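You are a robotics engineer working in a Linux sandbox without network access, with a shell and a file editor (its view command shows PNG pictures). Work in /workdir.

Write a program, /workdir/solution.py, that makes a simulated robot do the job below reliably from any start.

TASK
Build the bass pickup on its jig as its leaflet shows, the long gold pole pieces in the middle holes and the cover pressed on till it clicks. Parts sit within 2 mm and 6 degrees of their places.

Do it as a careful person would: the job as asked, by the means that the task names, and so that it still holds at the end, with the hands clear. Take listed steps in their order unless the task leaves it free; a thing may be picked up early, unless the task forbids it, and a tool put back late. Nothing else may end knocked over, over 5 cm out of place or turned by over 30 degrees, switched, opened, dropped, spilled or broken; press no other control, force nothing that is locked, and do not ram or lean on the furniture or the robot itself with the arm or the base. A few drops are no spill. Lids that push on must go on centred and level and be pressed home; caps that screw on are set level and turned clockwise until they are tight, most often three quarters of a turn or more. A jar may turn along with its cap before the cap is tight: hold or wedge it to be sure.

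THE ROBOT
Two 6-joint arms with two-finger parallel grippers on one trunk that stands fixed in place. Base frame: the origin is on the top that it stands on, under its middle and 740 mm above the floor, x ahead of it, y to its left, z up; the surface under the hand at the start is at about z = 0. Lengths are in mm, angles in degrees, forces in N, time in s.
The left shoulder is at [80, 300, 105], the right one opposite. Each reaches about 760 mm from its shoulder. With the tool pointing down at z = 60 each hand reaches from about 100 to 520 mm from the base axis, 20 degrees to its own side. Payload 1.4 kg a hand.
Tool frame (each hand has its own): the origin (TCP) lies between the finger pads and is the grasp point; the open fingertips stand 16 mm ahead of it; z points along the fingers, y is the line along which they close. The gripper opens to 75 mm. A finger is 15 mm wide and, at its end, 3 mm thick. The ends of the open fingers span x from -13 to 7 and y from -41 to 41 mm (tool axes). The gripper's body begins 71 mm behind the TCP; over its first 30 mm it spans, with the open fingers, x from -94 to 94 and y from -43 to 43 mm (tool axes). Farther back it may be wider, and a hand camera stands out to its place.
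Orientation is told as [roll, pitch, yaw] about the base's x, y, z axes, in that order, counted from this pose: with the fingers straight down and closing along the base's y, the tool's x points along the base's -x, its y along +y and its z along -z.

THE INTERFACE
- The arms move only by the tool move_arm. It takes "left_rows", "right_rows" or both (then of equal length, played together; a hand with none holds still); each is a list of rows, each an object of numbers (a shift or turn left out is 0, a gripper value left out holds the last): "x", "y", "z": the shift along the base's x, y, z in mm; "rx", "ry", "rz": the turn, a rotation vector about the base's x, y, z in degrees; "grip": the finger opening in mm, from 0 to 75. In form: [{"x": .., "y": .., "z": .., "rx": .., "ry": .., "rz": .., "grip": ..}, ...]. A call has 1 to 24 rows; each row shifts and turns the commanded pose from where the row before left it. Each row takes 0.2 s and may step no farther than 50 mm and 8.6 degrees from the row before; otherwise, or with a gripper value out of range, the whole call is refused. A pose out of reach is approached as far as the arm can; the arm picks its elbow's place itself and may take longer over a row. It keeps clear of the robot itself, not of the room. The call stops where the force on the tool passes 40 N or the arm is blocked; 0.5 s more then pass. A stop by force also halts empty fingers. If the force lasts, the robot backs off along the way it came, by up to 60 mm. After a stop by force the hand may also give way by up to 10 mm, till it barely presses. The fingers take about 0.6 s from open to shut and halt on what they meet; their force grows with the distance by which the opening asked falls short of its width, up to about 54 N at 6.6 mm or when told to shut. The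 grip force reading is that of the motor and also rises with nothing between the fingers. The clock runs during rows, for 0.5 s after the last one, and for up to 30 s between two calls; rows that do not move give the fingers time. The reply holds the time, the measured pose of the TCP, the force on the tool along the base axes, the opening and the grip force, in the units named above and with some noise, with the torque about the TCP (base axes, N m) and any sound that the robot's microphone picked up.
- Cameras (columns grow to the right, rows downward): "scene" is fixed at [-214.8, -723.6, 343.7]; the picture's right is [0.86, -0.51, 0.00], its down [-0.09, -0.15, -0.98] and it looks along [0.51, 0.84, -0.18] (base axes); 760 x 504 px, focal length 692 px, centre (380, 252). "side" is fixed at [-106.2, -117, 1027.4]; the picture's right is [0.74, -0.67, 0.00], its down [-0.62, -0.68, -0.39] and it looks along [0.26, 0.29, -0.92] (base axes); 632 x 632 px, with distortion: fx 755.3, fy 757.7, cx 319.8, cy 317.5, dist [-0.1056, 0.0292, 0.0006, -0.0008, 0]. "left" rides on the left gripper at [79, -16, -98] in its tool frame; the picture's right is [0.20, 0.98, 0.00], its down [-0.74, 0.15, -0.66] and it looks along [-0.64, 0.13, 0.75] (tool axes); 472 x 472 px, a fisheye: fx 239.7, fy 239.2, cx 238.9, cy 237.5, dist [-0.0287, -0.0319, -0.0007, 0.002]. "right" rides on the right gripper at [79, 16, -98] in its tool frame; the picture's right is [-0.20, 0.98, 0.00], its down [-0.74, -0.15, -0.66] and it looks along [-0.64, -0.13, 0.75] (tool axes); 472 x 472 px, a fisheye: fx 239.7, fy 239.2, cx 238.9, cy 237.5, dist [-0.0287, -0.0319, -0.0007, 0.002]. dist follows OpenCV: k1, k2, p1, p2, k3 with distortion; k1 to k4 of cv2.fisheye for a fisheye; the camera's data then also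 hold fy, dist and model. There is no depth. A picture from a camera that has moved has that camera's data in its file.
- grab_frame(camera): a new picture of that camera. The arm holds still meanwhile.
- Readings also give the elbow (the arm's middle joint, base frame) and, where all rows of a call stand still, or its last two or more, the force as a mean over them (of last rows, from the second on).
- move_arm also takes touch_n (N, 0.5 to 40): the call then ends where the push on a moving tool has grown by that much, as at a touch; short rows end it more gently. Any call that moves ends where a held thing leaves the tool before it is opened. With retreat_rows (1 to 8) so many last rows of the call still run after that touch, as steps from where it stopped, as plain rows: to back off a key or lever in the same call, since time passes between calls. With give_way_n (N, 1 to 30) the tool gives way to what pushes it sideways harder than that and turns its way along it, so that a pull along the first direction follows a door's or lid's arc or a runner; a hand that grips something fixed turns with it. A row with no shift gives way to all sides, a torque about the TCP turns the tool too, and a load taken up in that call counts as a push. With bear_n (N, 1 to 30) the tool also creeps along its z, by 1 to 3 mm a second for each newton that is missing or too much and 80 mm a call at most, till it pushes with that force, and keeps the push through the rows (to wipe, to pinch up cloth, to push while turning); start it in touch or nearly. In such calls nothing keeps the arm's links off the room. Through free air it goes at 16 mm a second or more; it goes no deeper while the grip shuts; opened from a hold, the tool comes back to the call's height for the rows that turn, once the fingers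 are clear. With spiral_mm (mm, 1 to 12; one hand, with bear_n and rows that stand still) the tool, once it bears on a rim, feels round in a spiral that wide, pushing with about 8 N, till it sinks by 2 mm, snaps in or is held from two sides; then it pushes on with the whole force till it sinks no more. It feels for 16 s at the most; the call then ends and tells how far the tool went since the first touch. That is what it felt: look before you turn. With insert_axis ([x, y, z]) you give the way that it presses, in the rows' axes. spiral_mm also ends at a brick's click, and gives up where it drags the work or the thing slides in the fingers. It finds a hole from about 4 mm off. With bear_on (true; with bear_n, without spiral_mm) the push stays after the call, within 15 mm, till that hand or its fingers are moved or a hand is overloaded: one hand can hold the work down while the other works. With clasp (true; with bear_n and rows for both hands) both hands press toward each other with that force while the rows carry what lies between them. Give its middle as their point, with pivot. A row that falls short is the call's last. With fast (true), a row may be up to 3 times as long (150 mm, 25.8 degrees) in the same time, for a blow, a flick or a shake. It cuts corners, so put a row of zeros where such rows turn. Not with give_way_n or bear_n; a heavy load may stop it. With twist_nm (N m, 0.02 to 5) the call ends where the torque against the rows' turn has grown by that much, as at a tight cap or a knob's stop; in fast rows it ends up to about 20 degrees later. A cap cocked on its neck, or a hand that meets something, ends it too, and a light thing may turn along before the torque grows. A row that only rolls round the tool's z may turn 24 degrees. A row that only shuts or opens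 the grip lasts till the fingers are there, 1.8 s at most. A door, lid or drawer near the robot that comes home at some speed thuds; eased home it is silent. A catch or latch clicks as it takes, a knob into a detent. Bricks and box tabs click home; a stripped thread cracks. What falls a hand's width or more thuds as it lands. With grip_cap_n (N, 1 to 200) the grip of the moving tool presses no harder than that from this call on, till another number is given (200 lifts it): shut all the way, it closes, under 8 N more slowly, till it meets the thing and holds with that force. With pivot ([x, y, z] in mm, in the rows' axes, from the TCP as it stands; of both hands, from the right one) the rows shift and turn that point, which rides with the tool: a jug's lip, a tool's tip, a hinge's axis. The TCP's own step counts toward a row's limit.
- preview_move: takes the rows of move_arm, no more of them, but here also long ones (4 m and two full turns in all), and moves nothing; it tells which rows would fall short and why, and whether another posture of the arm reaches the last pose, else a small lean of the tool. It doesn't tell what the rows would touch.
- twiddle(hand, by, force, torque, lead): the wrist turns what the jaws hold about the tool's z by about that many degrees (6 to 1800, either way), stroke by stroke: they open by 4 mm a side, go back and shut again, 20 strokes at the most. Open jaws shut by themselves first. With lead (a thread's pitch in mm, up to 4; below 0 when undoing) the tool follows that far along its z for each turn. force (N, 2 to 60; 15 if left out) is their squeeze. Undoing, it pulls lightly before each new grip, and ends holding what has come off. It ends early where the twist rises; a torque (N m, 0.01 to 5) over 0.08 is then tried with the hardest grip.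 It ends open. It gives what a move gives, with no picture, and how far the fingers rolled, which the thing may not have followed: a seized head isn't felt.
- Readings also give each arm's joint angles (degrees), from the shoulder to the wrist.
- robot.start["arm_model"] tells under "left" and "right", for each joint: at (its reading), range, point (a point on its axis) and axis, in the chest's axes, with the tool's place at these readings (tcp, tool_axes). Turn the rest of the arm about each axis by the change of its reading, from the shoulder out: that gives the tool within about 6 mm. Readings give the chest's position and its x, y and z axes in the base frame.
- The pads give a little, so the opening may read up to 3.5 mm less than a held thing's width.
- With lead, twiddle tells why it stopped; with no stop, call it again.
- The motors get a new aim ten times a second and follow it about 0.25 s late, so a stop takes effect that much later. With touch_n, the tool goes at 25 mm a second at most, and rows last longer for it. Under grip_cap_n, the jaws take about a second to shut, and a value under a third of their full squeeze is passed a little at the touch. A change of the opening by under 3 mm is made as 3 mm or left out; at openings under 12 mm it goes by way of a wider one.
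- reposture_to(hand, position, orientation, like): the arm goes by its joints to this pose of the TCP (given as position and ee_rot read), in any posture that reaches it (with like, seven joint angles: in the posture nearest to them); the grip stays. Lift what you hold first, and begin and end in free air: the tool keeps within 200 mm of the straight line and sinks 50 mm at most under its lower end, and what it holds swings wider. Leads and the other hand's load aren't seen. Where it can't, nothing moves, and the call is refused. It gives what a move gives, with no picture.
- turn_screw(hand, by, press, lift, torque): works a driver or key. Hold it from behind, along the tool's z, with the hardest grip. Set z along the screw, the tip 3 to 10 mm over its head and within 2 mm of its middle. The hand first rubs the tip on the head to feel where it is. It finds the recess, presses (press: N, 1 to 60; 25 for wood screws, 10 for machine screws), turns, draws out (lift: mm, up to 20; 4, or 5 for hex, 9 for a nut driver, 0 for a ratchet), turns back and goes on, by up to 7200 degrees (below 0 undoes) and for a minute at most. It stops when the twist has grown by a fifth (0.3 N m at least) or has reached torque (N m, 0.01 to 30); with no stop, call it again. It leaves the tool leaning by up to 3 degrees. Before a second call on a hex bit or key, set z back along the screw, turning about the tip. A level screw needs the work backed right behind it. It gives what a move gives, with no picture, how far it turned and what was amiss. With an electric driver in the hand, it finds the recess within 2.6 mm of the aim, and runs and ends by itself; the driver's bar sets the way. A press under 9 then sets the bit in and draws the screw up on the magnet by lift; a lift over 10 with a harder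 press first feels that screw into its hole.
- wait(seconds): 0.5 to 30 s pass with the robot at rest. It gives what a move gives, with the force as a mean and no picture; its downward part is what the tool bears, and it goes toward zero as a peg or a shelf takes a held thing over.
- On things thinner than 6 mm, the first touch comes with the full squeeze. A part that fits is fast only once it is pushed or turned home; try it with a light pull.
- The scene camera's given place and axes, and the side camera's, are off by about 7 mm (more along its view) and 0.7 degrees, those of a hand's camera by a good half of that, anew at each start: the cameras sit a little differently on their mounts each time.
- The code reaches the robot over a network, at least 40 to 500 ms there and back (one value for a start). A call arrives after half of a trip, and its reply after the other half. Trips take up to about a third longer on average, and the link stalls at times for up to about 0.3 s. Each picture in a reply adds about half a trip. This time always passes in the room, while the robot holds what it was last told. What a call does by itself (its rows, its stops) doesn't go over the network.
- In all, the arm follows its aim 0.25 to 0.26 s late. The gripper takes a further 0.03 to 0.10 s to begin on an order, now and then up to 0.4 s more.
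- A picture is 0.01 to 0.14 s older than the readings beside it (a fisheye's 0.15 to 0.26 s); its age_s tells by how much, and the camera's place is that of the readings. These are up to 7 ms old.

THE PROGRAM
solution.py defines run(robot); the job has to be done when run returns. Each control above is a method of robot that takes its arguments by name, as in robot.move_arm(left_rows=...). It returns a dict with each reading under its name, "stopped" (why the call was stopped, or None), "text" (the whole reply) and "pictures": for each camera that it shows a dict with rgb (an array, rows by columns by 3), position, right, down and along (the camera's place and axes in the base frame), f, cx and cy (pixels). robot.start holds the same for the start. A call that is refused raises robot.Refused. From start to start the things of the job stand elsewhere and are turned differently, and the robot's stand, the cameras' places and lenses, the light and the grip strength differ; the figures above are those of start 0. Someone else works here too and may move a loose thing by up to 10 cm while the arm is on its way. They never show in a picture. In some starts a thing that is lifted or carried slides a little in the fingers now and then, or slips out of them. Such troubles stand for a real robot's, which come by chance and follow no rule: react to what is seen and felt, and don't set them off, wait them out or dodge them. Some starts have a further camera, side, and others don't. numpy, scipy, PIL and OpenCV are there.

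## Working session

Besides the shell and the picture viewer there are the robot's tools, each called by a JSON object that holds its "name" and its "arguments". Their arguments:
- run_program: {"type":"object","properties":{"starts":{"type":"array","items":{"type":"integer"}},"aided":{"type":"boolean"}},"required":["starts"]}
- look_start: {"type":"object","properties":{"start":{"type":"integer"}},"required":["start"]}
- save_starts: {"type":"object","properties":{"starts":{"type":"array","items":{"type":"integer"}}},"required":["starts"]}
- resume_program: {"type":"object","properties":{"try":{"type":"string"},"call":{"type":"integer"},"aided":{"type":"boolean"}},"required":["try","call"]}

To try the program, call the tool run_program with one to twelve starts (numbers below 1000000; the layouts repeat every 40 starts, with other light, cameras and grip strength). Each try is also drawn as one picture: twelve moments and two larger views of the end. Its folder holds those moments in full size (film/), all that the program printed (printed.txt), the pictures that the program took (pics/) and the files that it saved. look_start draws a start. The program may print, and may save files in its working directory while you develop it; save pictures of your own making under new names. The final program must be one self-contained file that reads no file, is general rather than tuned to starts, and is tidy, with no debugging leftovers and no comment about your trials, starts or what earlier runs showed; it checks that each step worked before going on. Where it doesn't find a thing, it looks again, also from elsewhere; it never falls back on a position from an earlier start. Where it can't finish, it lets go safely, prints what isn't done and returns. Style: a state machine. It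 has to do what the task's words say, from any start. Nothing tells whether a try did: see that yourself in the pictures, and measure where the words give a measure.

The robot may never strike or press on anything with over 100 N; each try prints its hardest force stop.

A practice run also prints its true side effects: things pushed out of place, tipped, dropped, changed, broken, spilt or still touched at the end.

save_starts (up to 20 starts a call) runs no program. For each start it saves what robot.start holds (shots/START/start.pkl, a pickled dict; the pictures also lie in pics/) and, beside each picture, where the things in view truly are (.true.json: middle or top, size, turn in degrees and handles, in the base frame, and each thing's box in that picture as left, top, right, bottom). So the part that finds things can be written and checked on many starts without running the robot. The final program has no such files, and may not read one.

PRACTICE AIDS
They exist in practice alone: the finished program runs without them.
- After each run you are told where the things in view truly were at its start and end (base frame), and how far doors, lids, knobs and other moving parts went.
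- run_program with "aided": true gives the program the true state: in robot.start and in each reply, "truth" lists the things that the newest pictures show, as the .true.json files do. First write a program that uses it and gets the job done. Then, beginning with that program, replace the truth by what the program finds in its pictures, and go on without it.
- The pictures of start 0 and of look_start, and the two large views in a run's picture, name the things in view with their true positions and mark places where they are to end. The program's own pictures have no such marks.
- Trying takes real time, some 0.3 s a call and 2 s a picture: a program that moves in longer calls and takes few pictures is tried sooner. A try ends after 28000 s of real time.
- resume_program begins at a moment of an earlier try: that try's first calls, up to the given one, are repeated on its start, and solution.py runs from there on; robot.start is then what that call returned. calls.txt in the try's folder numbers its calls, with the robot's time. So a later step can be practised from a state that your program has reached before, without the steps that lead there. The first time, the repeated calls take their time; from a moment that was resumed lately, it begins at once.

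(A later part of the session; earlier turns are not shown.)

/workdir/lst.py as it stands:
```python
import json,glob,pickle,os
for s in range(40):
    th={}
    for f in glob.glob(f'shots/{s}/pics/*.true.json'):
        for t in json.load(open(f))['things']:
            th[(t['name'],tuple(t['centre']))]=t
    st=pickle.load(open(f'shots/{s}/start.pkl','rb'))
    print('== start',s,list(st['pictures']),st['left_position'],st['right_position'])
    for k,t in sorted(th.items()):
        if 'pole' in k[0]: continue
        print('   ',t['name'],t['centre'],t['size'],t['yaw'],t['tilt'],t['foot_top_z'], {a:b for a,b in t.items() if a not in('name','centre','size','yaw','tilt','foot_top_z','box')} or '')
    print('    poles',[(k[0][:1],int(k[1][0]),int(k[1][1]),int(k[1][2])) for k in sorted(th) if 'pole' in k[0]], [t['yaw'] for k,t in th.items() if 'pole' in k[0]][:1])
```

View /workdir/pics/a.png

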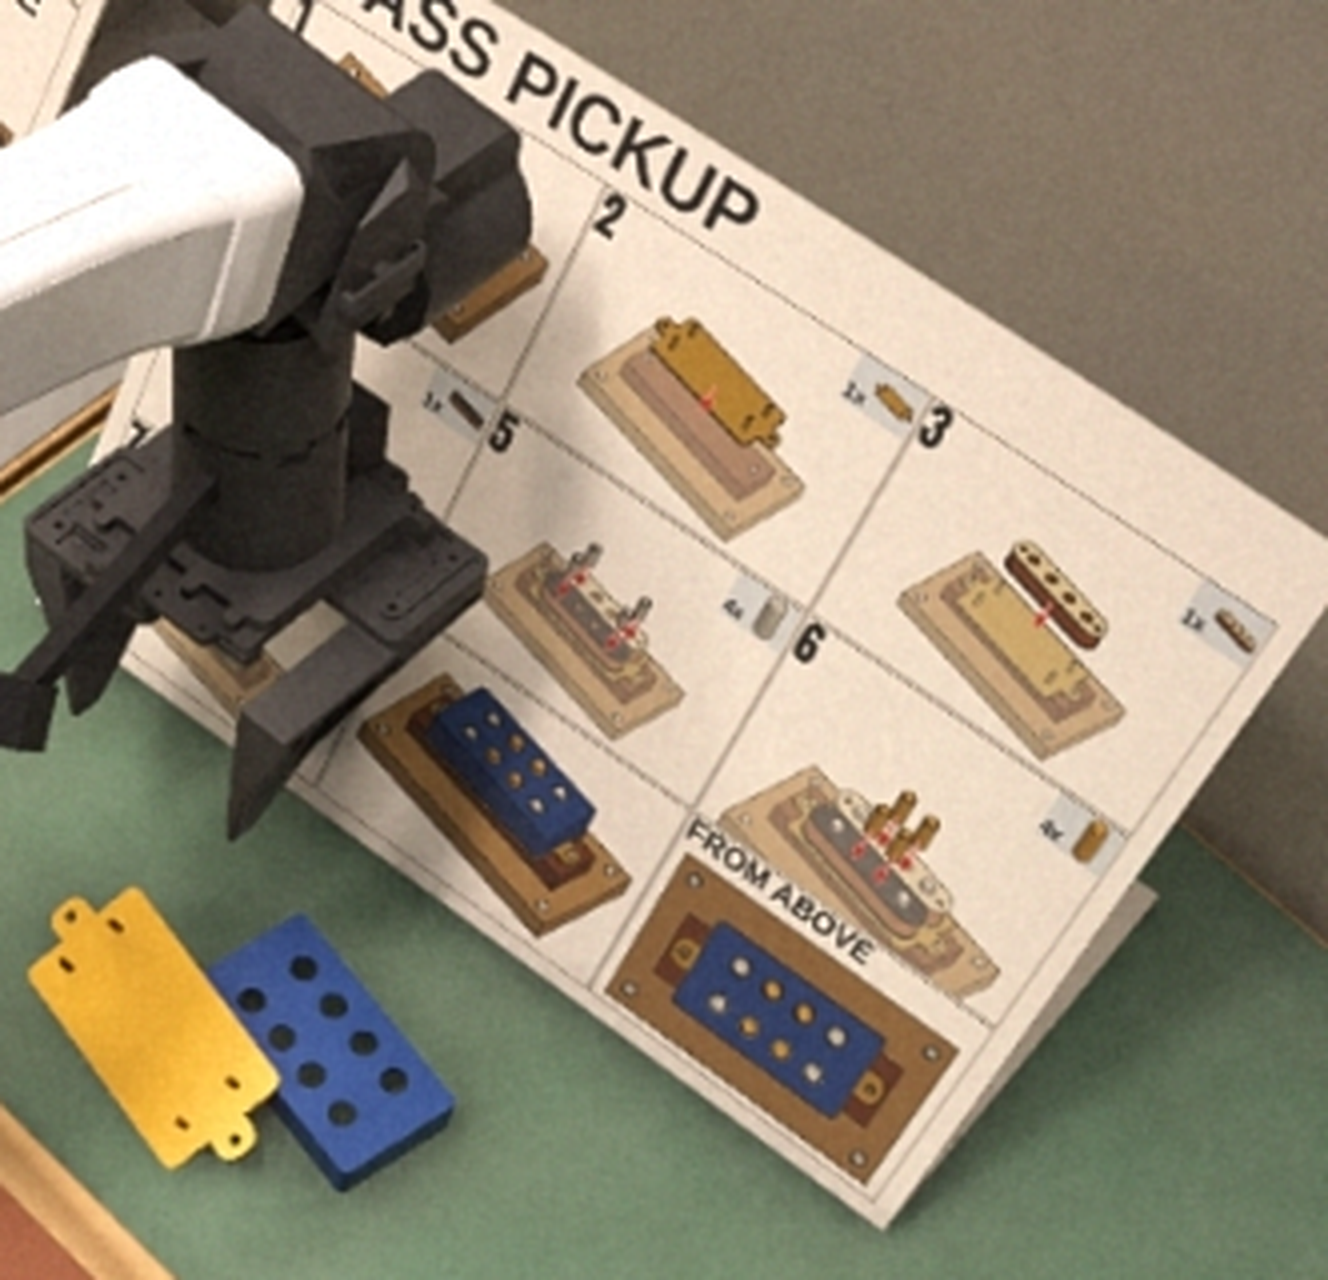

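```bash
cd /workdir; python3 -c "
from PIL import Image,ImageDraw
import os
print([s for s in range(40) if not os.path.exists(f'shots/{s}/pics/000_side.png')])
M=Image.new('RGB',(632*3,632*2))
for i,s in enumerate([1,2,3,4,7,16]):
    im=Image.open(f'shots/{s}/pics/000_side.png').convert('RGB'); ImageDraw.Draw(im).text((5,5),str(s),fill=(255,0,0)); M.paste(im,(632*(i%3),632*(i//3)))
M.save('pics/a.png')
"; python3 lst.py | grep -v "pickup ring\|ribbed\|pickguard\|battery\|leaflet" | sed -n '/start 31/,$p' | cut -c1-150 | grep -v poles
```

```text
[]
== start 31 ['scene', 'right', 'left', 'side'] [399.7, 292.1, 110.3] [399.5, -293.1, 122.4]
    black coil [154.0, 173.0, 8.0] [92.0, 23.0, 16.0] -113.0 0 [0.0, 16.0] 
    blue pickup cover [401.0, 51.0, 9.0] [98.0, 52.0, 19.0] -85.0 0 [0.0, 19.0] 
    brass baseplate [368.0, 147.0, 17.0] [124.0, 54.0, 14.0] 111.0 10 [-1.0, 36.0] 
    cream coil [370.0, 258.0, 8.0] [92.0, 23.0, 16.0] 20.0 0 [0.0, 16.0] 
== start 32 ['scene', 'right', 'left', 'side'] [398.2, 292.1, 115.4] [400.4, -293.7, 123.1]
    black coil [379.0, 293.0, 8.0] [92.0, 23.0, 16.0] 54.0 0 [0.0, 16.0] 
    blue pickup cover [367.0, 49.0, 9.0] [98.0, 52.0, 19.0] -78.0 0 [0.0, 19.0] 
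    brass baseplate [365.0, 67.0, 26.0] [124.0, 54.0, 14.0] -154.0 0 [19.0, 33.0] 
    cream coil [400.0, 169.0, 8.0] [92.0, 23.0, 16.0] -1.0 0 [0.0, 16.0] 
== start 33 ['scene', 'right', 'left', 'side'] [398.6, 291.8, 117.3] [399.8, -293.0, 123.5]
    black coil [297.0, 259.0, 8.0] [92.0, 23.0, 16.0] -102.0 0 [0.0, 16.0] 
    blue pickup cover [374.0, 157.0, 9.0] [98.0, 52.0, 19.0] -92.0 0 [0.0, 19.0] 
    brass baseplate [280.0, 326.0, 18.0] [124.0, 54.0, 14.0] -67.0 11 [-2.0, 38.0] 
    cream coil [406.0, 300.0, 8.0] [92.0, 23.0, 16.0] -71.0 0 [0.0, 16.0] 
== start 34 ['scene', 'right', 'left', 'side'] [399.4, 291.9, 115.6] [400.9, -292.3, 122.8]
    black coil [353.0, 241.0, 8.0] [92.0, 23.0, 16.0] 33.0 0 [0.0, 16.0] 
    blue pickup cover [401.0, 68.0, 9.0] [98.0, 52.0, 19.0] -86.0 0 [0.0, 19.0] 
    brass baseplate [87.0, 124.0, 23.0] [124.0, 54.0, 14.0] 154.0 0 [16.0, 31.0] 
    cream coil [94.0, 146.0, 8.0] [92.0, 23.0, 16.0] -120.0 0 [0.0, 16.0] 
== start 35 ['scene', 'right', 'left', 'side'] [396.4, 291.5, 117.6] [399.4, -292.2, 122.5]
    black coil [122.0, 168.0, 8.0] [92.0, 23.0, 16.0] 95.0 0 [0.0, 16.0] 
    blue pickup cover [354.0, 76.0, 9.0] [98.0, 52.0, 19.0] -88.0 0 [0.0, 19.0] 
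    brass baseplate [312.0, 220.0, 7.0] [124.0, 54.0, 14.0] 144.0 0 [0.0, 15.0] 
    cream coil [363.0, 282.0, 8.0] [92.0, 23.0, 16.0] -90.0 0 [0.0, 16.0] 
== start 36 ['scene', 'right', 'left', 'side'] [399.6, 292.4, 114.9] [399.2, -291.9, 122.4]
    black coil [430.0, 370.0, 8.0] [92.0, 23.0, 16.0] -86.0 0 [0.0, 16.0] 
    blue pickup cover [393.0, 224.0, 9.0] [98.0, 52.0, 19.0] -76.0 0 [0.0, 19.0] 
    brass baseplate [176.0, 403.0, 19.0] [124.0, 54.0, 14.0] 74.0 13 [-3.0, 41.0] 
    cream coil [316.0, 506.0, 8.0] [92.0, 23.0, 16.0] -65.0 0 [0.0, 16.0] 
== start 37 ['scene', 'right', 'left', 'side'] [399.2, 292.0, 115.2] [398.6, -292.7, 122.2]
    black coil [104.0, 90.0, 8.0] [92.0, 23.0, 16.0] 155.0 0 [0.0, 16.0] 
    blue pickup cover [378.0, 94.0, 9.0] [98.0, 52.0, 19.0] 123.0 0 [0.0, 19.0] 
    brass baseplate [312.0, 350.0, 7.0] [124.0, 54.0, 14.0] 82.0 0 [0.0, 15.0] 
    cream coil [194.0, 149.0, 8.0] [92.0, 23.0, 16.0] 98.0 0 [0.0, 16.0] 
== start 38 ['scene', 'right', 'left', 'side'] [399.6, 292.4, 115.0] [399.5, -292.1, 121.9]
    black coil [255.0, 282.0, 8.0] [92.0, 23.0, 16.0] -88.0 0 [0.0, 16.0] 
    blue pickup cover [410.0, 74.0, 9.0] [98.0, 52.0, 19.0] -94.0 0 [0.0, 19.0] 
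    brass baseplate [274.0, 270.0, 22.0] [124.0, 54.0, 14.0] 27.0 15 [-3.0, 46.0] 
    cream coil [328.0, 319.0, 8.0] [92.0, 23.0, 16.0] 150.0 0 [0.0, 16.0] 
== start 39 ['scene', 'right', 'left', 'side'] [308.1, 292.4, 118.5] [400.6, -292.5, 125.3]
    black coil [-52.0, 303.0, 8.0] [92.0, 23.0, 16.0] -1.0 0 [0.0, 16.0] 
    blue pickup cover [247.0, 208.0, 9.0] [98.0, 52.0, 19.0] -90.0 0 [0.0, 19.0] 
    brass baseplate [274.0, 436.0, 7.0] [124.0, 54.0, 14.0] -18.0 0 [0.0, 15.0] 
    cream coil [32.0, 155.0, 8.0] [92.0, 23.0, 16.0] -56.0 0 [0.0, 16.0] 
    knurled cap nut [451.0, -195.0, 8.0] [18.0, 18.0, 15.0] -90.0 0 [0.0, 15.0] 
```

View /workdir/pics/a.png

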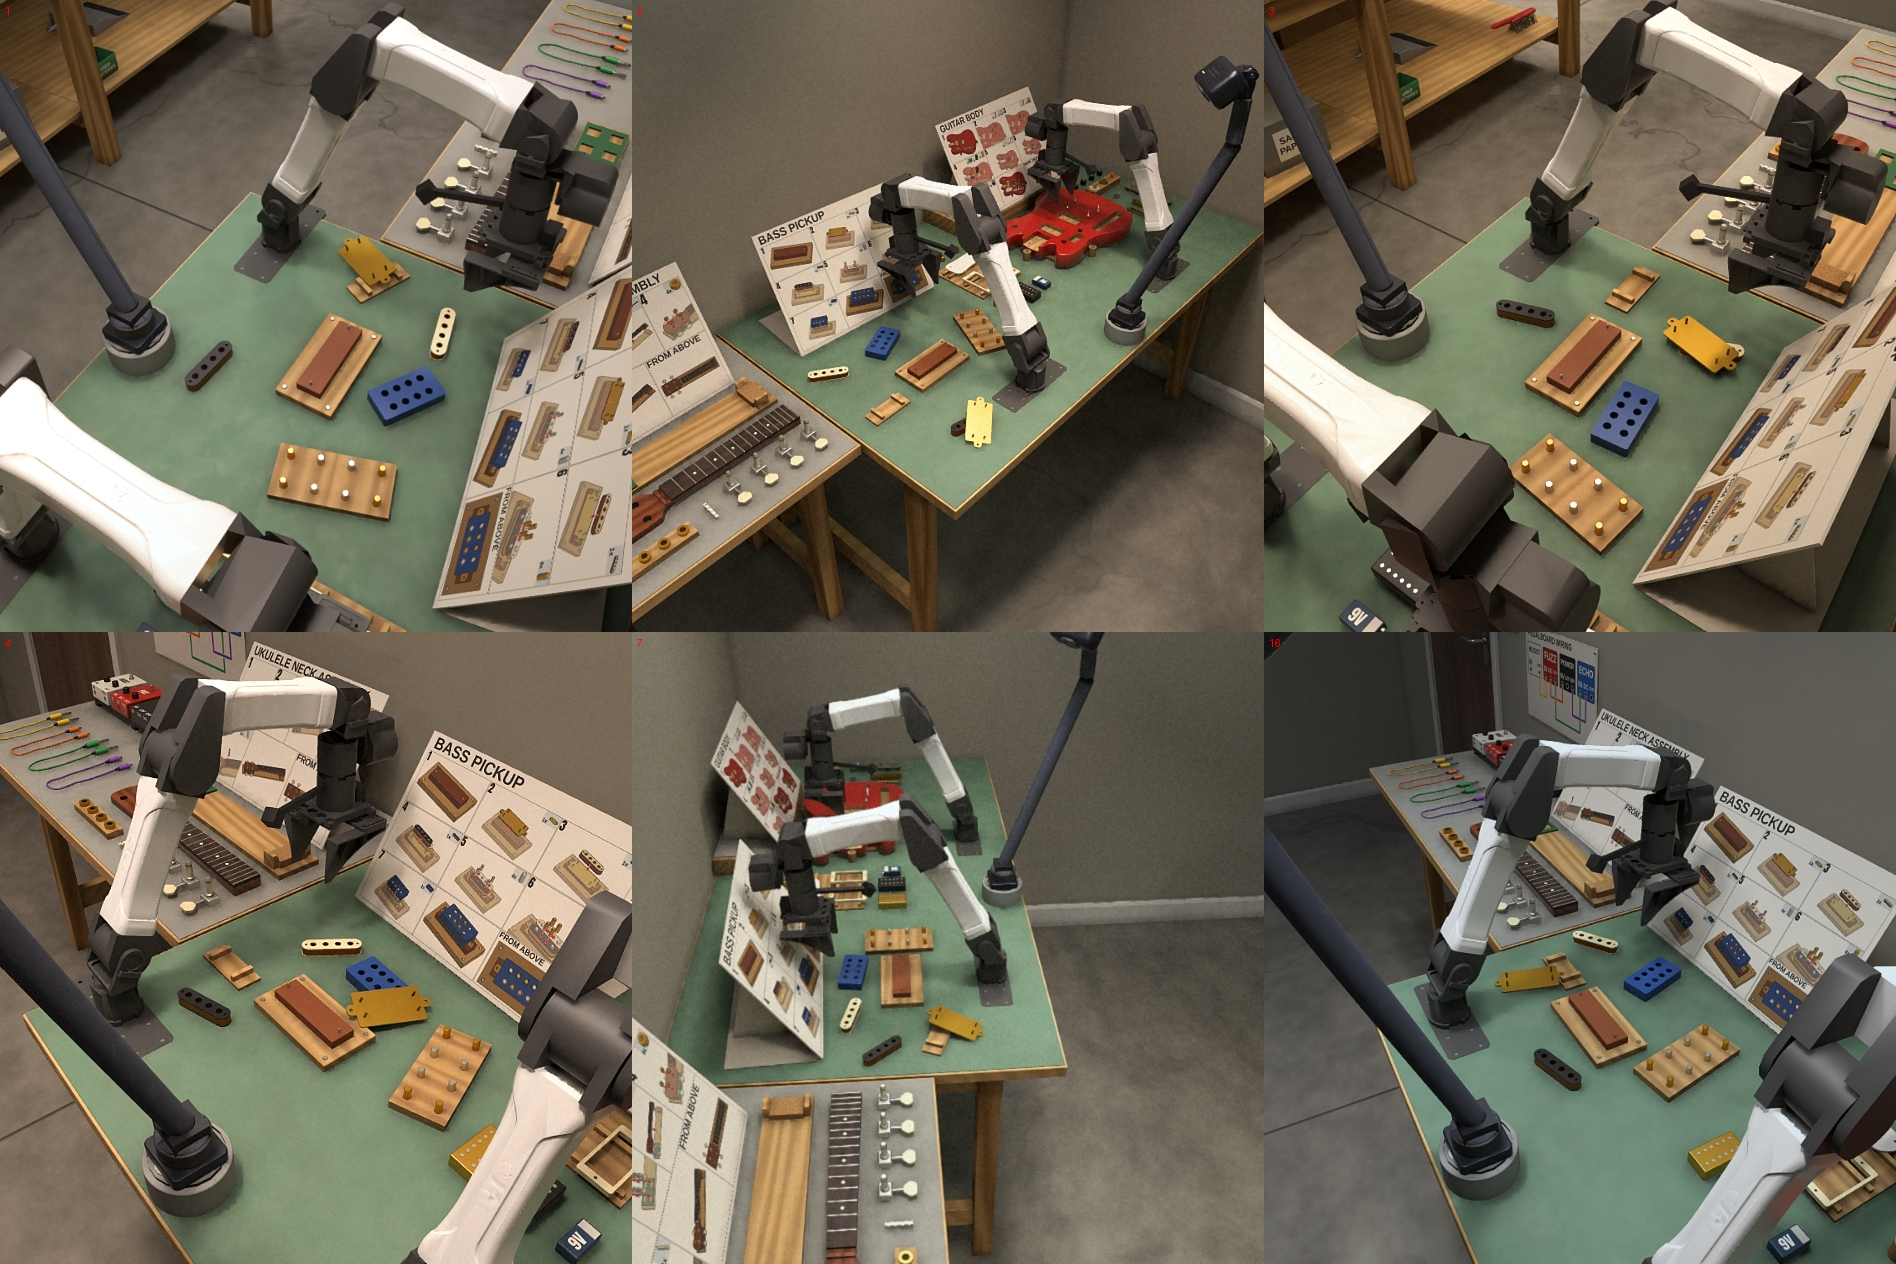

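```bash
mkdir -p /workdir/dev && cd /workdir && cat > dev/base0.py <<'E'
import numpy as np, pickle, time, cv2
from scipy.spatial.transform import Rotation as Rot
R0=np.diag([-1.,1,-1])
def rpy(r): return Rot.from_euler('xyz',r,degrees=True).as_matrix()@R0
LOG=[]
class Arm:
    def __init__(s,robot,h):
        s.r=robot; s.h=h; s.last=robot.start
        s.p=np.array(robot.start[h+'_position'],float); s.R=rpy(robot.start[h+'_ee_rot'])
    def go(s,p,R=None,grip=None,step=40,hold=0,**kw):
        p=np.array(p,float); R=s.R if R is None else R
        d=p-s.p; w=Rot.from_matrix(R@s.R.T).as_rotvec(degrees=True)
        n=int(max(1,np.ceil(np.linalg.norm(d)/step),np.ceil(np.linalg.norm(w)/8)))
        rows=[dict(x=d[0]/n,y=d[1]/n,z=d[2]/n,rx=w[0]/n,ry=w[1]/n,rz=w[2]/n) for i in range(n)]+[{'x':0} for i in range(hold)]
        if grip is not None: rows[0]['grip']=grip
        while rows:
            o=s.r.move_arm(**{s.h+'_rows':rows[:24]},**kw); rows=rows[24:]
        s.p=p; s.R=R; s.last=o
        print('go',np.round(p,1),'->',o[s.h+'_position'],o[s.h+'_ee_rot'],o['stopped'],'F',o[s.h+'_force'],'g',o[s.h+'_grip_width'],'t',o['time_s'],list(o['pictures']))
        return o
    def snap(s,tag,cam=None):
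        o=s.r.grab_frame(camera=cam or s.h); o=dict(o); o['tag']=tag; LOG.append(o); return o
def save(): pickle.dump(LOG,open('log.pkl','wb'))
E
cat dev/base0.py > solution.py; cat >> solution.py <<'E'
def run(robot):
    a=Arm(robot,'left')
    o=a.go([380,250,160],rpy([0,0,0])); print(o['text']); print(o.keys())
    o=a.go([380,250,160],rpy([0,0,0]),hold=3)
    o=a.snap('a'); print(o['text'])
    a.go([400,200,230],rpy([0,-25,0])); a.snap('leaf1')
    a.go([420,100,200],rpy([0,-25,0])); a.snap('leaf2')
    a.go([420,260,150],rpy([0,-25,0])); a.snap('leaf3')
    a.go([340,150,120],rpy([0,0,0])); a.snap('jig1')
    a.go([300,150,70],rpy([0,0,0])); a.snap('jig2')
    a.go([270,150,70],rpy([0,0,-80])); a.snap('jig3')
    a.go([270,110,70],rpy([0,0,-80])); a.snap('jig3')
    a.go([250,300,100],rpy([0,0,0])); a.snap('plate')
    a.go([220,317,70],rpy([0,0,0])); a.snap('plate')
    a.go([212,317,70],rpy([0,0,60])); a.snap('plate')
    a.go([212,317,70],rpy([0,0,-60])); a.snap('plate')
    a.go([390,241,60],rpy([0,0,0])); a.snap('coil')
    a.go([390,114,60],rpy([0,0,0])); a.snap('cover')
    a.go([340,-30,70],rpy([0,-10,-50])); a.snap('rack')
    print(robot.preview_move(left_rows=[{'x':100,'y':-100}])['text'])
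    save()
E
```

```text
(no output)
```

{"name": "run_program", "arguments": {"starts": [1], "aided": true}}

```text
start 1: the program ran to its end; ended at 35 s after 32 calls; force stops 0; side effects: none; picture: runs/003_start1/film.png
truly, at the start (base frame, mm): brass baseplate middle [212.0, 317.0, 17.0], turned 150.0 degrees; black coil middle [109.0, 20.0, 8.0], turned 84.0 degrees; cream coil middle [381.0, 241.0, 8.0], turned -79.0 degrees; short silver pole piece middle [339.0, -75.0, 16.0], turned -73.0 degrees; long gold pole piece middle [403.0, -11.0, 17.0], turned -73.0 degrees; long gold pole piece middle [288.0, -47.0, 17.0], turned -73.0 degrees; short silver pole piece middle [377.0, -63.0, 16.0], turned -73.0 degrees; short silver pole piece middle [365.0, -23.0, 16.0], turned -73.0 degrees; long gold pole piece middle [301.0, -87.0, 17.0], turned -73.0 degrees; long gold pole piece middle [415.0, -51.0, 17.0], turned -73.0 degrees; short silver pole piece middle [326.0, -35.0, 16.0], turned -73.0 degrees; blue pickup cover middle [380.0, 114.0, 9.0], turned -124.0 degrees; cream pickup ring middle [385.0, -292.0, 18.0], turned -90.0 degrees; ribbed parts board middle [430.0, -250.0, 7.0], turned -90.0 degrees; cream pickup ring middle [385.0, -208.0, 18.0], turned -90.0 degrees; white pickguard middle [481.0, -248.0, 16.0], turned -90.0 degrees
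truly, at the end (base frame, mm): brass baseplate middle [212.0, 317.0, 17.0], turned 150.0 degrees; black coil middle [109.0, 20.0, 8.0], turned 84.0 degrees; cream coil middle [381.0, 241.0, 8.0], turned -79.0 degrees; short silver pole piece middle [339.0, -75.0, 16.0], turned -73.0 degrees; long gold pole piece middle [403.0, -11.0, 17.0], turned -73.0 degrees; long gold pole piece middle [288.0, -47.0, 17.0], turned -73.0 degrees; short silver pole piece middle [377.0, -63.0, 16.0], turned -73.0 degrees; short silver pole piece middle [365.0, -23.0, 16.0], turned -73.0 degrees; long gold pole piece middle [301.0, -87.0, 17.0], turned -73.0 degrees; long gold pole piece middle [415.0, -51.0, 17.0], turned -73.0 degrees; short silver pole piece middle [326.0, -35.0, 16.0], turned -73.0 degrees; blue pickup cover middle [380.0, 114.0, 9.0], turned -124.0 degrees; pole piece holder middle [352.0, -49.0, 6.0], turned -73.0 degrees; cream pickup ring middle [385.0, -292.0, 18.0], turned -90.0 degrees; ribbed parts board middle [430.0, -250.0, 7.0], turned -90.0 degrees; cream pickup ring middle [385.0, -208.0, 18.0], turned -90.0 degrees
1
right_joint angles: [0.7, 26.7, 0.0, 71.8, 83.5, 88.7, 1.0]
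right_elbow: [198.9, -298.0, 341.0]
left joints allow a turn about the tool's z of: [130.0, -110.0]
chest position: [0.0, -0.1, 104.8]
chest axes: [[1.0, 0.0, 0.0], [0.0, 1.0, 0.0], [0.0, 0.0, 1.0]]
dict_keys(['stopped', 'text', 'time_s', 'left_position', 'left_ee_rot', 'left_force', 'left_torque', 'left_grip_width', 'left_gripper_force', 'left_joint angles', 'left_elbow', 'right_position', 'right_ee_rot', 'right_force', 'right_torque', 'right_grip_width', 'right_gripper_force', 'right_joint angles', 'right_elbow', "left joints allow a turn about the tool's z of", 'chest position', 'chest axes', 'truth', 'pictures'])
go [380. 250. 160.] -> [383.3, 249.0, 148.1] [-0.8, 1.1, -0.4] None F [1.2, 0.6, -2.1] g 75.1 t 2.7 []
taken
go [400. 200. 230.] -> [392.2, 200.4, 217.3] [0.6, -20.8, -1.2] None F [2.0, -0.4, -1.3] g 75.1 t 4.7 []
go [420. 100. 200.] -> [408.8, 102.1, 197.8] [-0.1, -23.0, -1.7] None F [-6.9, 4.6, -5.4] g 75.1 t 6.3 []
go [420. 260. 150.] -> [417.9, 262.5, 141.7] [1.5, -22.2, 1.4] None F [7.3, -1.3, 4.1] g 75.1 t 8.3 []
go [340. 150. 120.] -> [344.3, 155.8, 118.6] [0.3, -2.5, -1.3] None F [-7.0, 3.0, -3.5] g 75.1 t 10.2 []
go [300. 150.  70.] -> [292.1, 160.8, 65.8] [2.7, 3.0, -0.6] None F [7.1, -2.2, 1.5] g 75.1 t 11.6 []
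go [270. 150.  70.] -> [271.6, 156.0, 68.4] [-0.6, 2.0, -78.1] None F [6.6, -3.6, 1.5] g 75.1 t 14.9 []
go [270. 110.  70.] -> [272.2, 117.7, 73.9] [0.8, 0.2, -81.2] None F [-3.3, 3.4, -1.1] g 75.1 t 16.1 []
go [250. 300. 100.] -> [262.4, 302.0, 97.1] [1.1, -1.0, -1.5] None F [6.0, -0.9, 1.1] g 75.1 t 19.3 []
go [220. 317.  70.] -> [217.3, 317.8, 71.2] [1.0, 2.3, 0.5] None F [4.2, -1.5, 1.8] g 75.1 t 20.8 []
go [212. 317.  70.] -> [217.7, 321.6, 70.3] [0.2, -1.5, 57.5] None F [5.6, -1.1, 1.6] g 75.1 t 23.4 []
go [212. 317.  70.] -> [220.2, 319.1, 70.8] [1.4, -0.2, -57.4] None F [5.1, 1.1, 2.1] g 75.1 t 27.4 []
go [390. 241.  60.] -> [392.1, 249.5, 61.0] [0.5, -1.8, -1.8] None F [-7.5, 1.8, -0.9] g 75.1 t 30.0 []
go [390. 114.  60.] -> [395.5, 116.6, 61.0] [-0.6, -2.1, -1.4] None F [-7.7, 4.7, -3.2] g 75.1 t 31.9 []
go [340. -30.  70.] -> [334.3, -21.6, 76.7] [-0.2, -9.2, -48.2] None F [-6.4, 8.4, -1.6] g 75.1 t 34.3 []
left hand would fall short: row 1 (row 1: joint 4 at its end (1 is at the shoulder); short by 84.0 mm and 0.0 degrees; no clear posture reaches the last pose from here; it does with the tool turned by [-23.0, -19.0, 0.0] degrees about the base axes)
```

```bash
cd /workdir; ls runs/003_start1 runs/003_start1/pics | head -80 | tr '\n' ' '; head -30 runs/003_start1/printed.txt | cut -c1-200; head -5 runs/003_start1/calls.txt | cut -c1-200
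cat > dev/mont.py <<'E'
import sys
from PIL import Image, ImageDraw
def mont(files,out,cols=3,scale=1.0,crop=None):
    ims=[]
    for f in files:
        im=Image.open(f).convert('RGB') if isinstance(f,str) else Image.fromarray(f)
        if crop: im=im.crop(crop)
        im=im.resize((int(im.width*scale),int(im.height*scale)),Image.LANCZOS)
        if isinstance(f,str): ImageDraw.Draw(im).text((3,3),f.split('/')[-1][:8],fill=(255,255,0))
        ims.append(im)
    w=max(i.width for i in ims);h=max(i.height for i in ims)
    M=Image.new('RGB',(w*min(cols,len(ims)),h*((len(ims)+cols-1)//cols)))
    for i,im in enumerate(ims): M.paste(im,(w*(i%cols),h*(i//cols)))
    M.save(out)
E
python3 -c "
import sys,glob; sys.path.insert(0,'dev')
from mont import *
f=sorted(glob.glob('runs/003_start1/pics/*left.png')); print(f)
mont(f[-13:-1],'pics/a.png',4)
"
```

```text
runs/003_start1: calls.txt film film.png log.pkl pics printed.txt solution.py  runs/003_start1/pics: 000_left.json 000_left.png 000_right.json 000_right.png 000_scene.json 000_scene.png 000_side.json 000_side.png 003_left.json 003_left.png 005_left.json 005_left.png 008_left.json 008_left.png 010_left.json 010_left.png 012_left.json 012_left.png 015_left.json 015_left.png 017_left.json 017_left.png 019_left.json 019_left.png 022_left.json 022_left.png 024_left.json 024_left.png 026_left.json 026_left.png 029_left.json 029_left.png 031_left.json 031_left.png 033_left.json 033_left.png 036_left.json 036_left.png go [380. 250. 160.] -> [384.2, 248.4, 147.7] [-1.0, 0.9, -0.8] None F [0.9, 0.7, -3.0] g 75.1 t 1.1 []
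time_s: 1.1
left_position: [384.2, 248.4, 147.7]
left_ee_rot: [-1.0, 0.9, -0.8]
left_force: [0.9, 0.7, -3.0]
left_torque: [-0.14, -0.13, -0.04]
left_grip_width: 75.1
left_gripper_force: 0.0
left_joint angles: [7.5, 23.7, 0.0, 70.8, 86.2, 88.9, 6.7]
left_elbow: [184.9, 283.1, 346.9]
right_position: [397.3, -291.4, 125.5]
right_ee_rot: [1.3, 2.1, -0.4]
right_force: [1.6, 0.1, -0.3]
right_torque: [0.01, -0.02, 0.03]
right_grip_width: 75.1
right_gripper_force: 0.1
right_joint angles: [0.7, 26.7, 0.0, 71.8, 83.5, 88.7, 1.0]
right_elbow: [198.9, -298.0, 341.0]
left joints allow a turn about the tool's z of: [130.0, -110.0]
chest position: [0.0, -0.1, 104.8]
chest axes: [[1.0, 0.0, 0.0], [0.0, 1.0, 0.0], [0.0, 0.0, 1.0]]
dict_keys(['stopped', 'text', 'time_s', 'left_position', 'left_ee_rot', 'left_force', 'left_torque', 'left_grip_width', 'left_gripper_force', 'left_joint angles', 'left_elbow', 'right_position', 'righ
go [380. 250. 160.] -> [383.3, 249.0, 148.1] [-0.8, 1.1, -0.4] None F [1.2, 0.6, -2.1] g 75.1 t 2.7 []
taken
go [400. 200. 230.] -> [392.2, 200.4, 217.3] [0.6, -20.8, -1.2] None F [2.0, -0.4, -1.3] g 75.1 t 4.7 []
go [420. 100. 200.] -> [408.8, 102.1, 197.8] [-0.1, -23.0, -1.7] None F [-6.9, 4.6, -5.4] g 75.1 t 6.3 []
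go [420. 260. 150.] -> [417.9, 262.5, 141.7] [1.5, -22.2, 1.4] None F [7.3, -1.3, 4.1] g 75.1 t 8.3 []
go [340. 150. 120.] -> [344.3, 155.8, 118.6] [0.3, -2.5, -1.3] None F [-7.0, 3.0, -3.5] g 75.1 t 10.2 []
go [300. 150.  70.] -> [292.1, 160.8, 65.8] [2.7, 3.0, -0.6] None F [7.1, -2.2, 1.5] g 75.1 t 11.6 []
go [270. 150.  70.] -> [271.6, 156.0, 68.4] [-0.6, 2.0, -78.1] None F [6.6, -3.6, 1.5] g 75.1 t 14.9 []
1 1.1 s move_arm
2 2.7 s move_arm
3 2.9 s grab_frame
4 4.7 s move_arm
5 4.9 s grab_frame
['runs/003_start1/pics/000_left.png', 'runs/003_start1/pics/003_left.png', 'runs/003_start1/pics/005_left.png', 'runs/003_start1/pics/008_left.png', 'runs/003_start1/pics/010_left.png', 'runs/003_start1/pics/012_left.png', 'runs/003_start1/pics/015_left.png', 'runs/003_start1/pics/017_left.png', 'runs/003_start1/pics/019_left.png', 'runs/003_start1/pics/022_left.png', 'runs/003_start1/pics/024_left.png', 'runs/003_start1/pics/026_left.png', 'runs/003_start1/pics/029_left.png', 'runs/003_start1/pics/031_left.png', 'runs/003_start1/pics/033_left.png', 'runs/003_start1/pics/036_left.png']
```

View /workdir/pics/a.png

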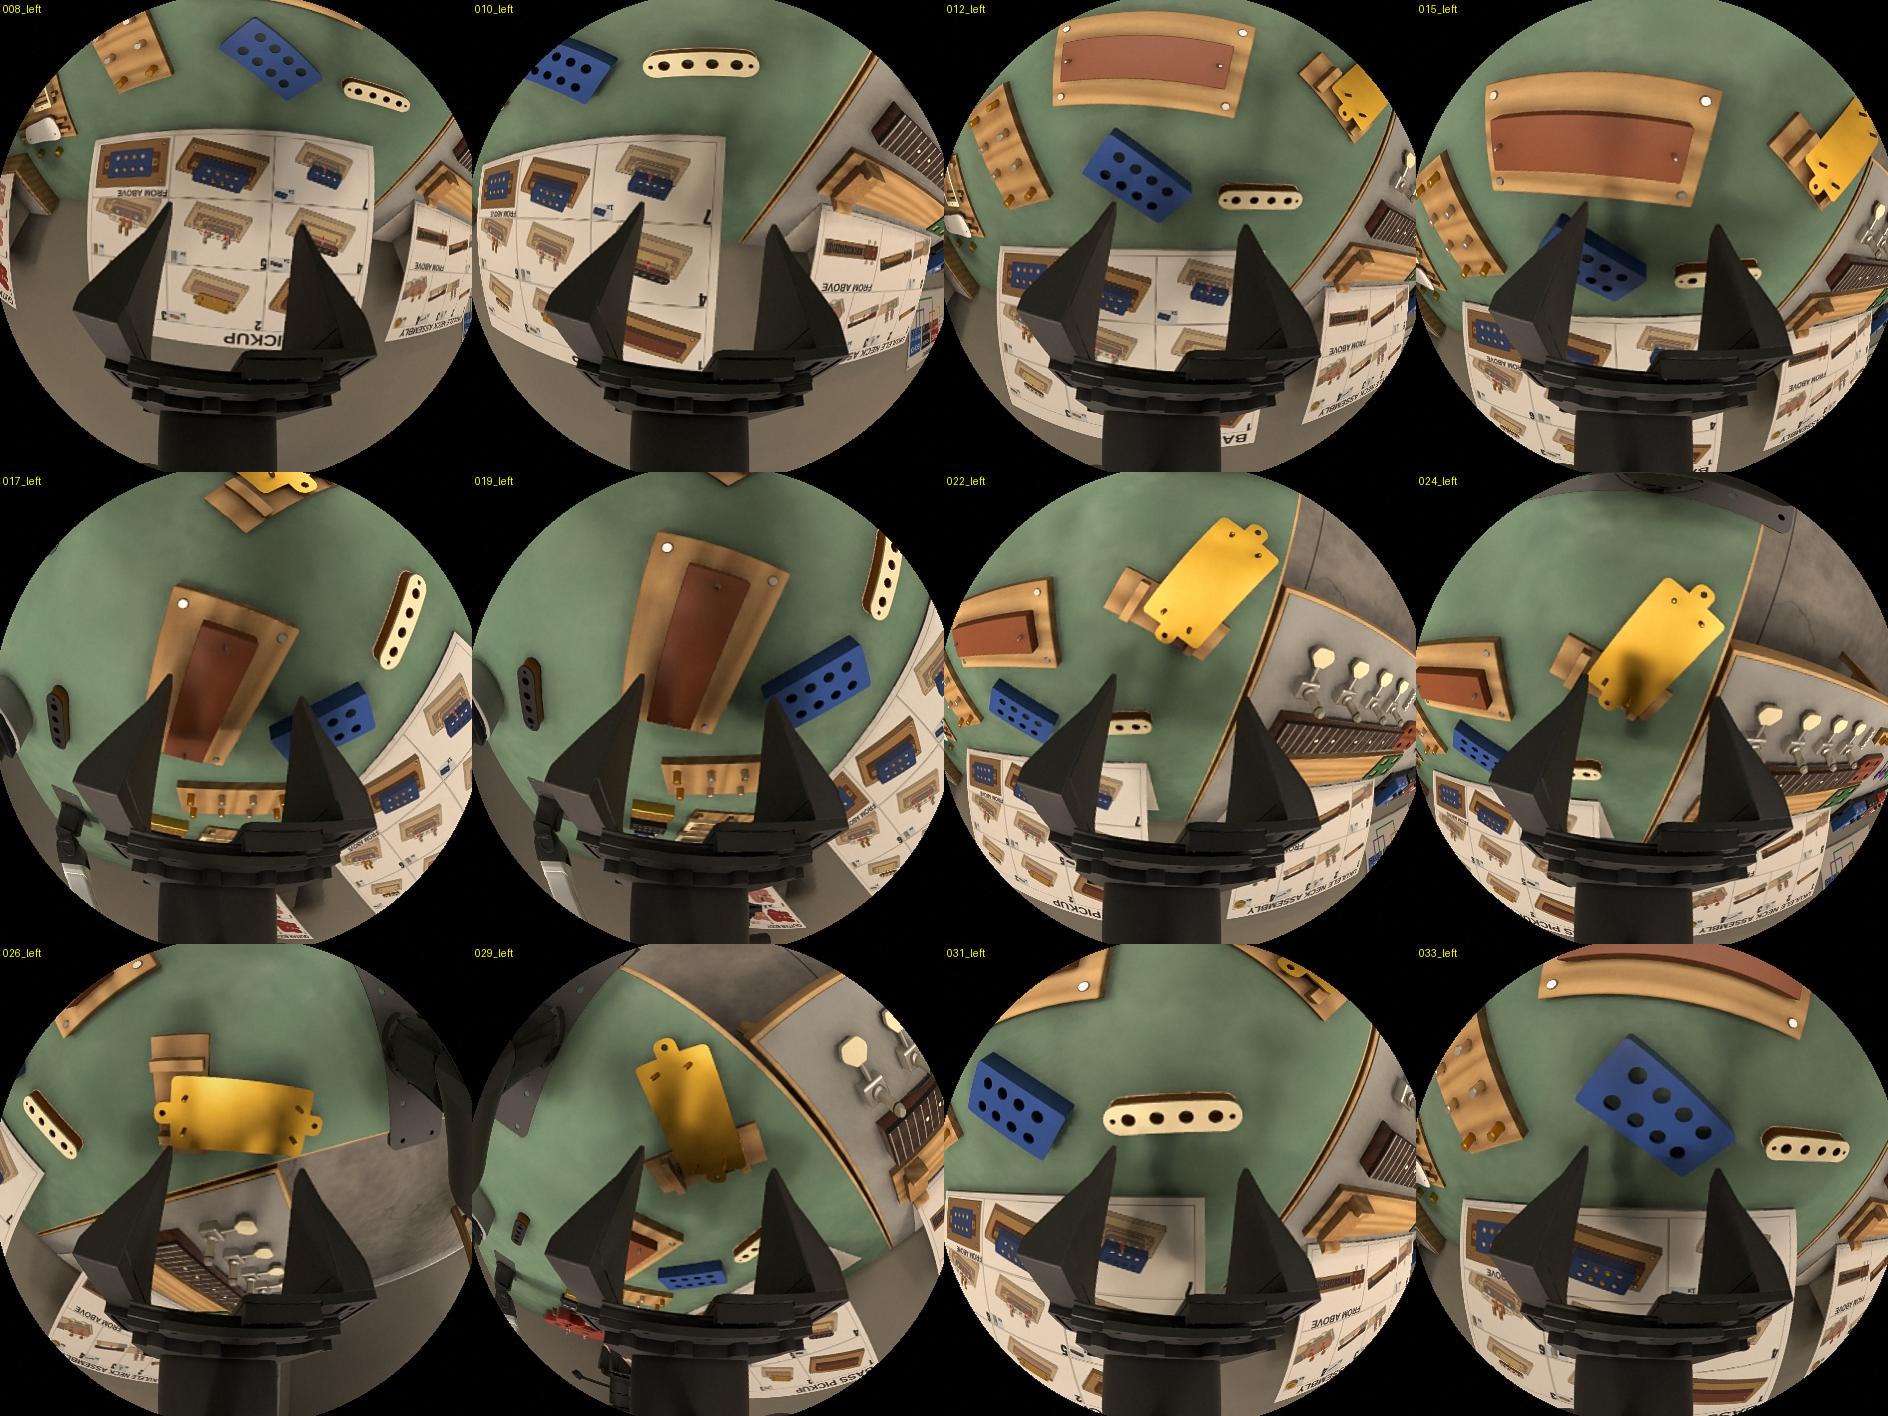

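```bash
cd /workdir; python3 -c "
import sys,glob; sys.path.insert(0,'dev')
from mont import *
import numpy as np
def c(n,b): 
    im=Image.open(f'runs/003_start1/pics/{n}_left.png').convert('RGB').crop(b); return np.array(im.resize((900,int(900*im.height/im.width)),Image.LANCZOS))
mont([c('015',(60,65,320,215)),c('026',(140,100,340,220)),c('031',(145,120,315,220)),c('029',(140,90,310,190)),c('036',(100,70,340,210)),c('033',(150,85,330,235))[:520]],'pics/a.png',2)
def r(n,b): 
    im=Image.open(f'runs/003_start1/pics/{n}_left.png').convert('RGB').crop(b).rotate(180); return np.array(im.resize((im.width*4,im.height*4),Image.LANCZOS))
mont([r('008',(85,125,380,355))],'pics/b.png',2)
"
```

```text
(no output)
```

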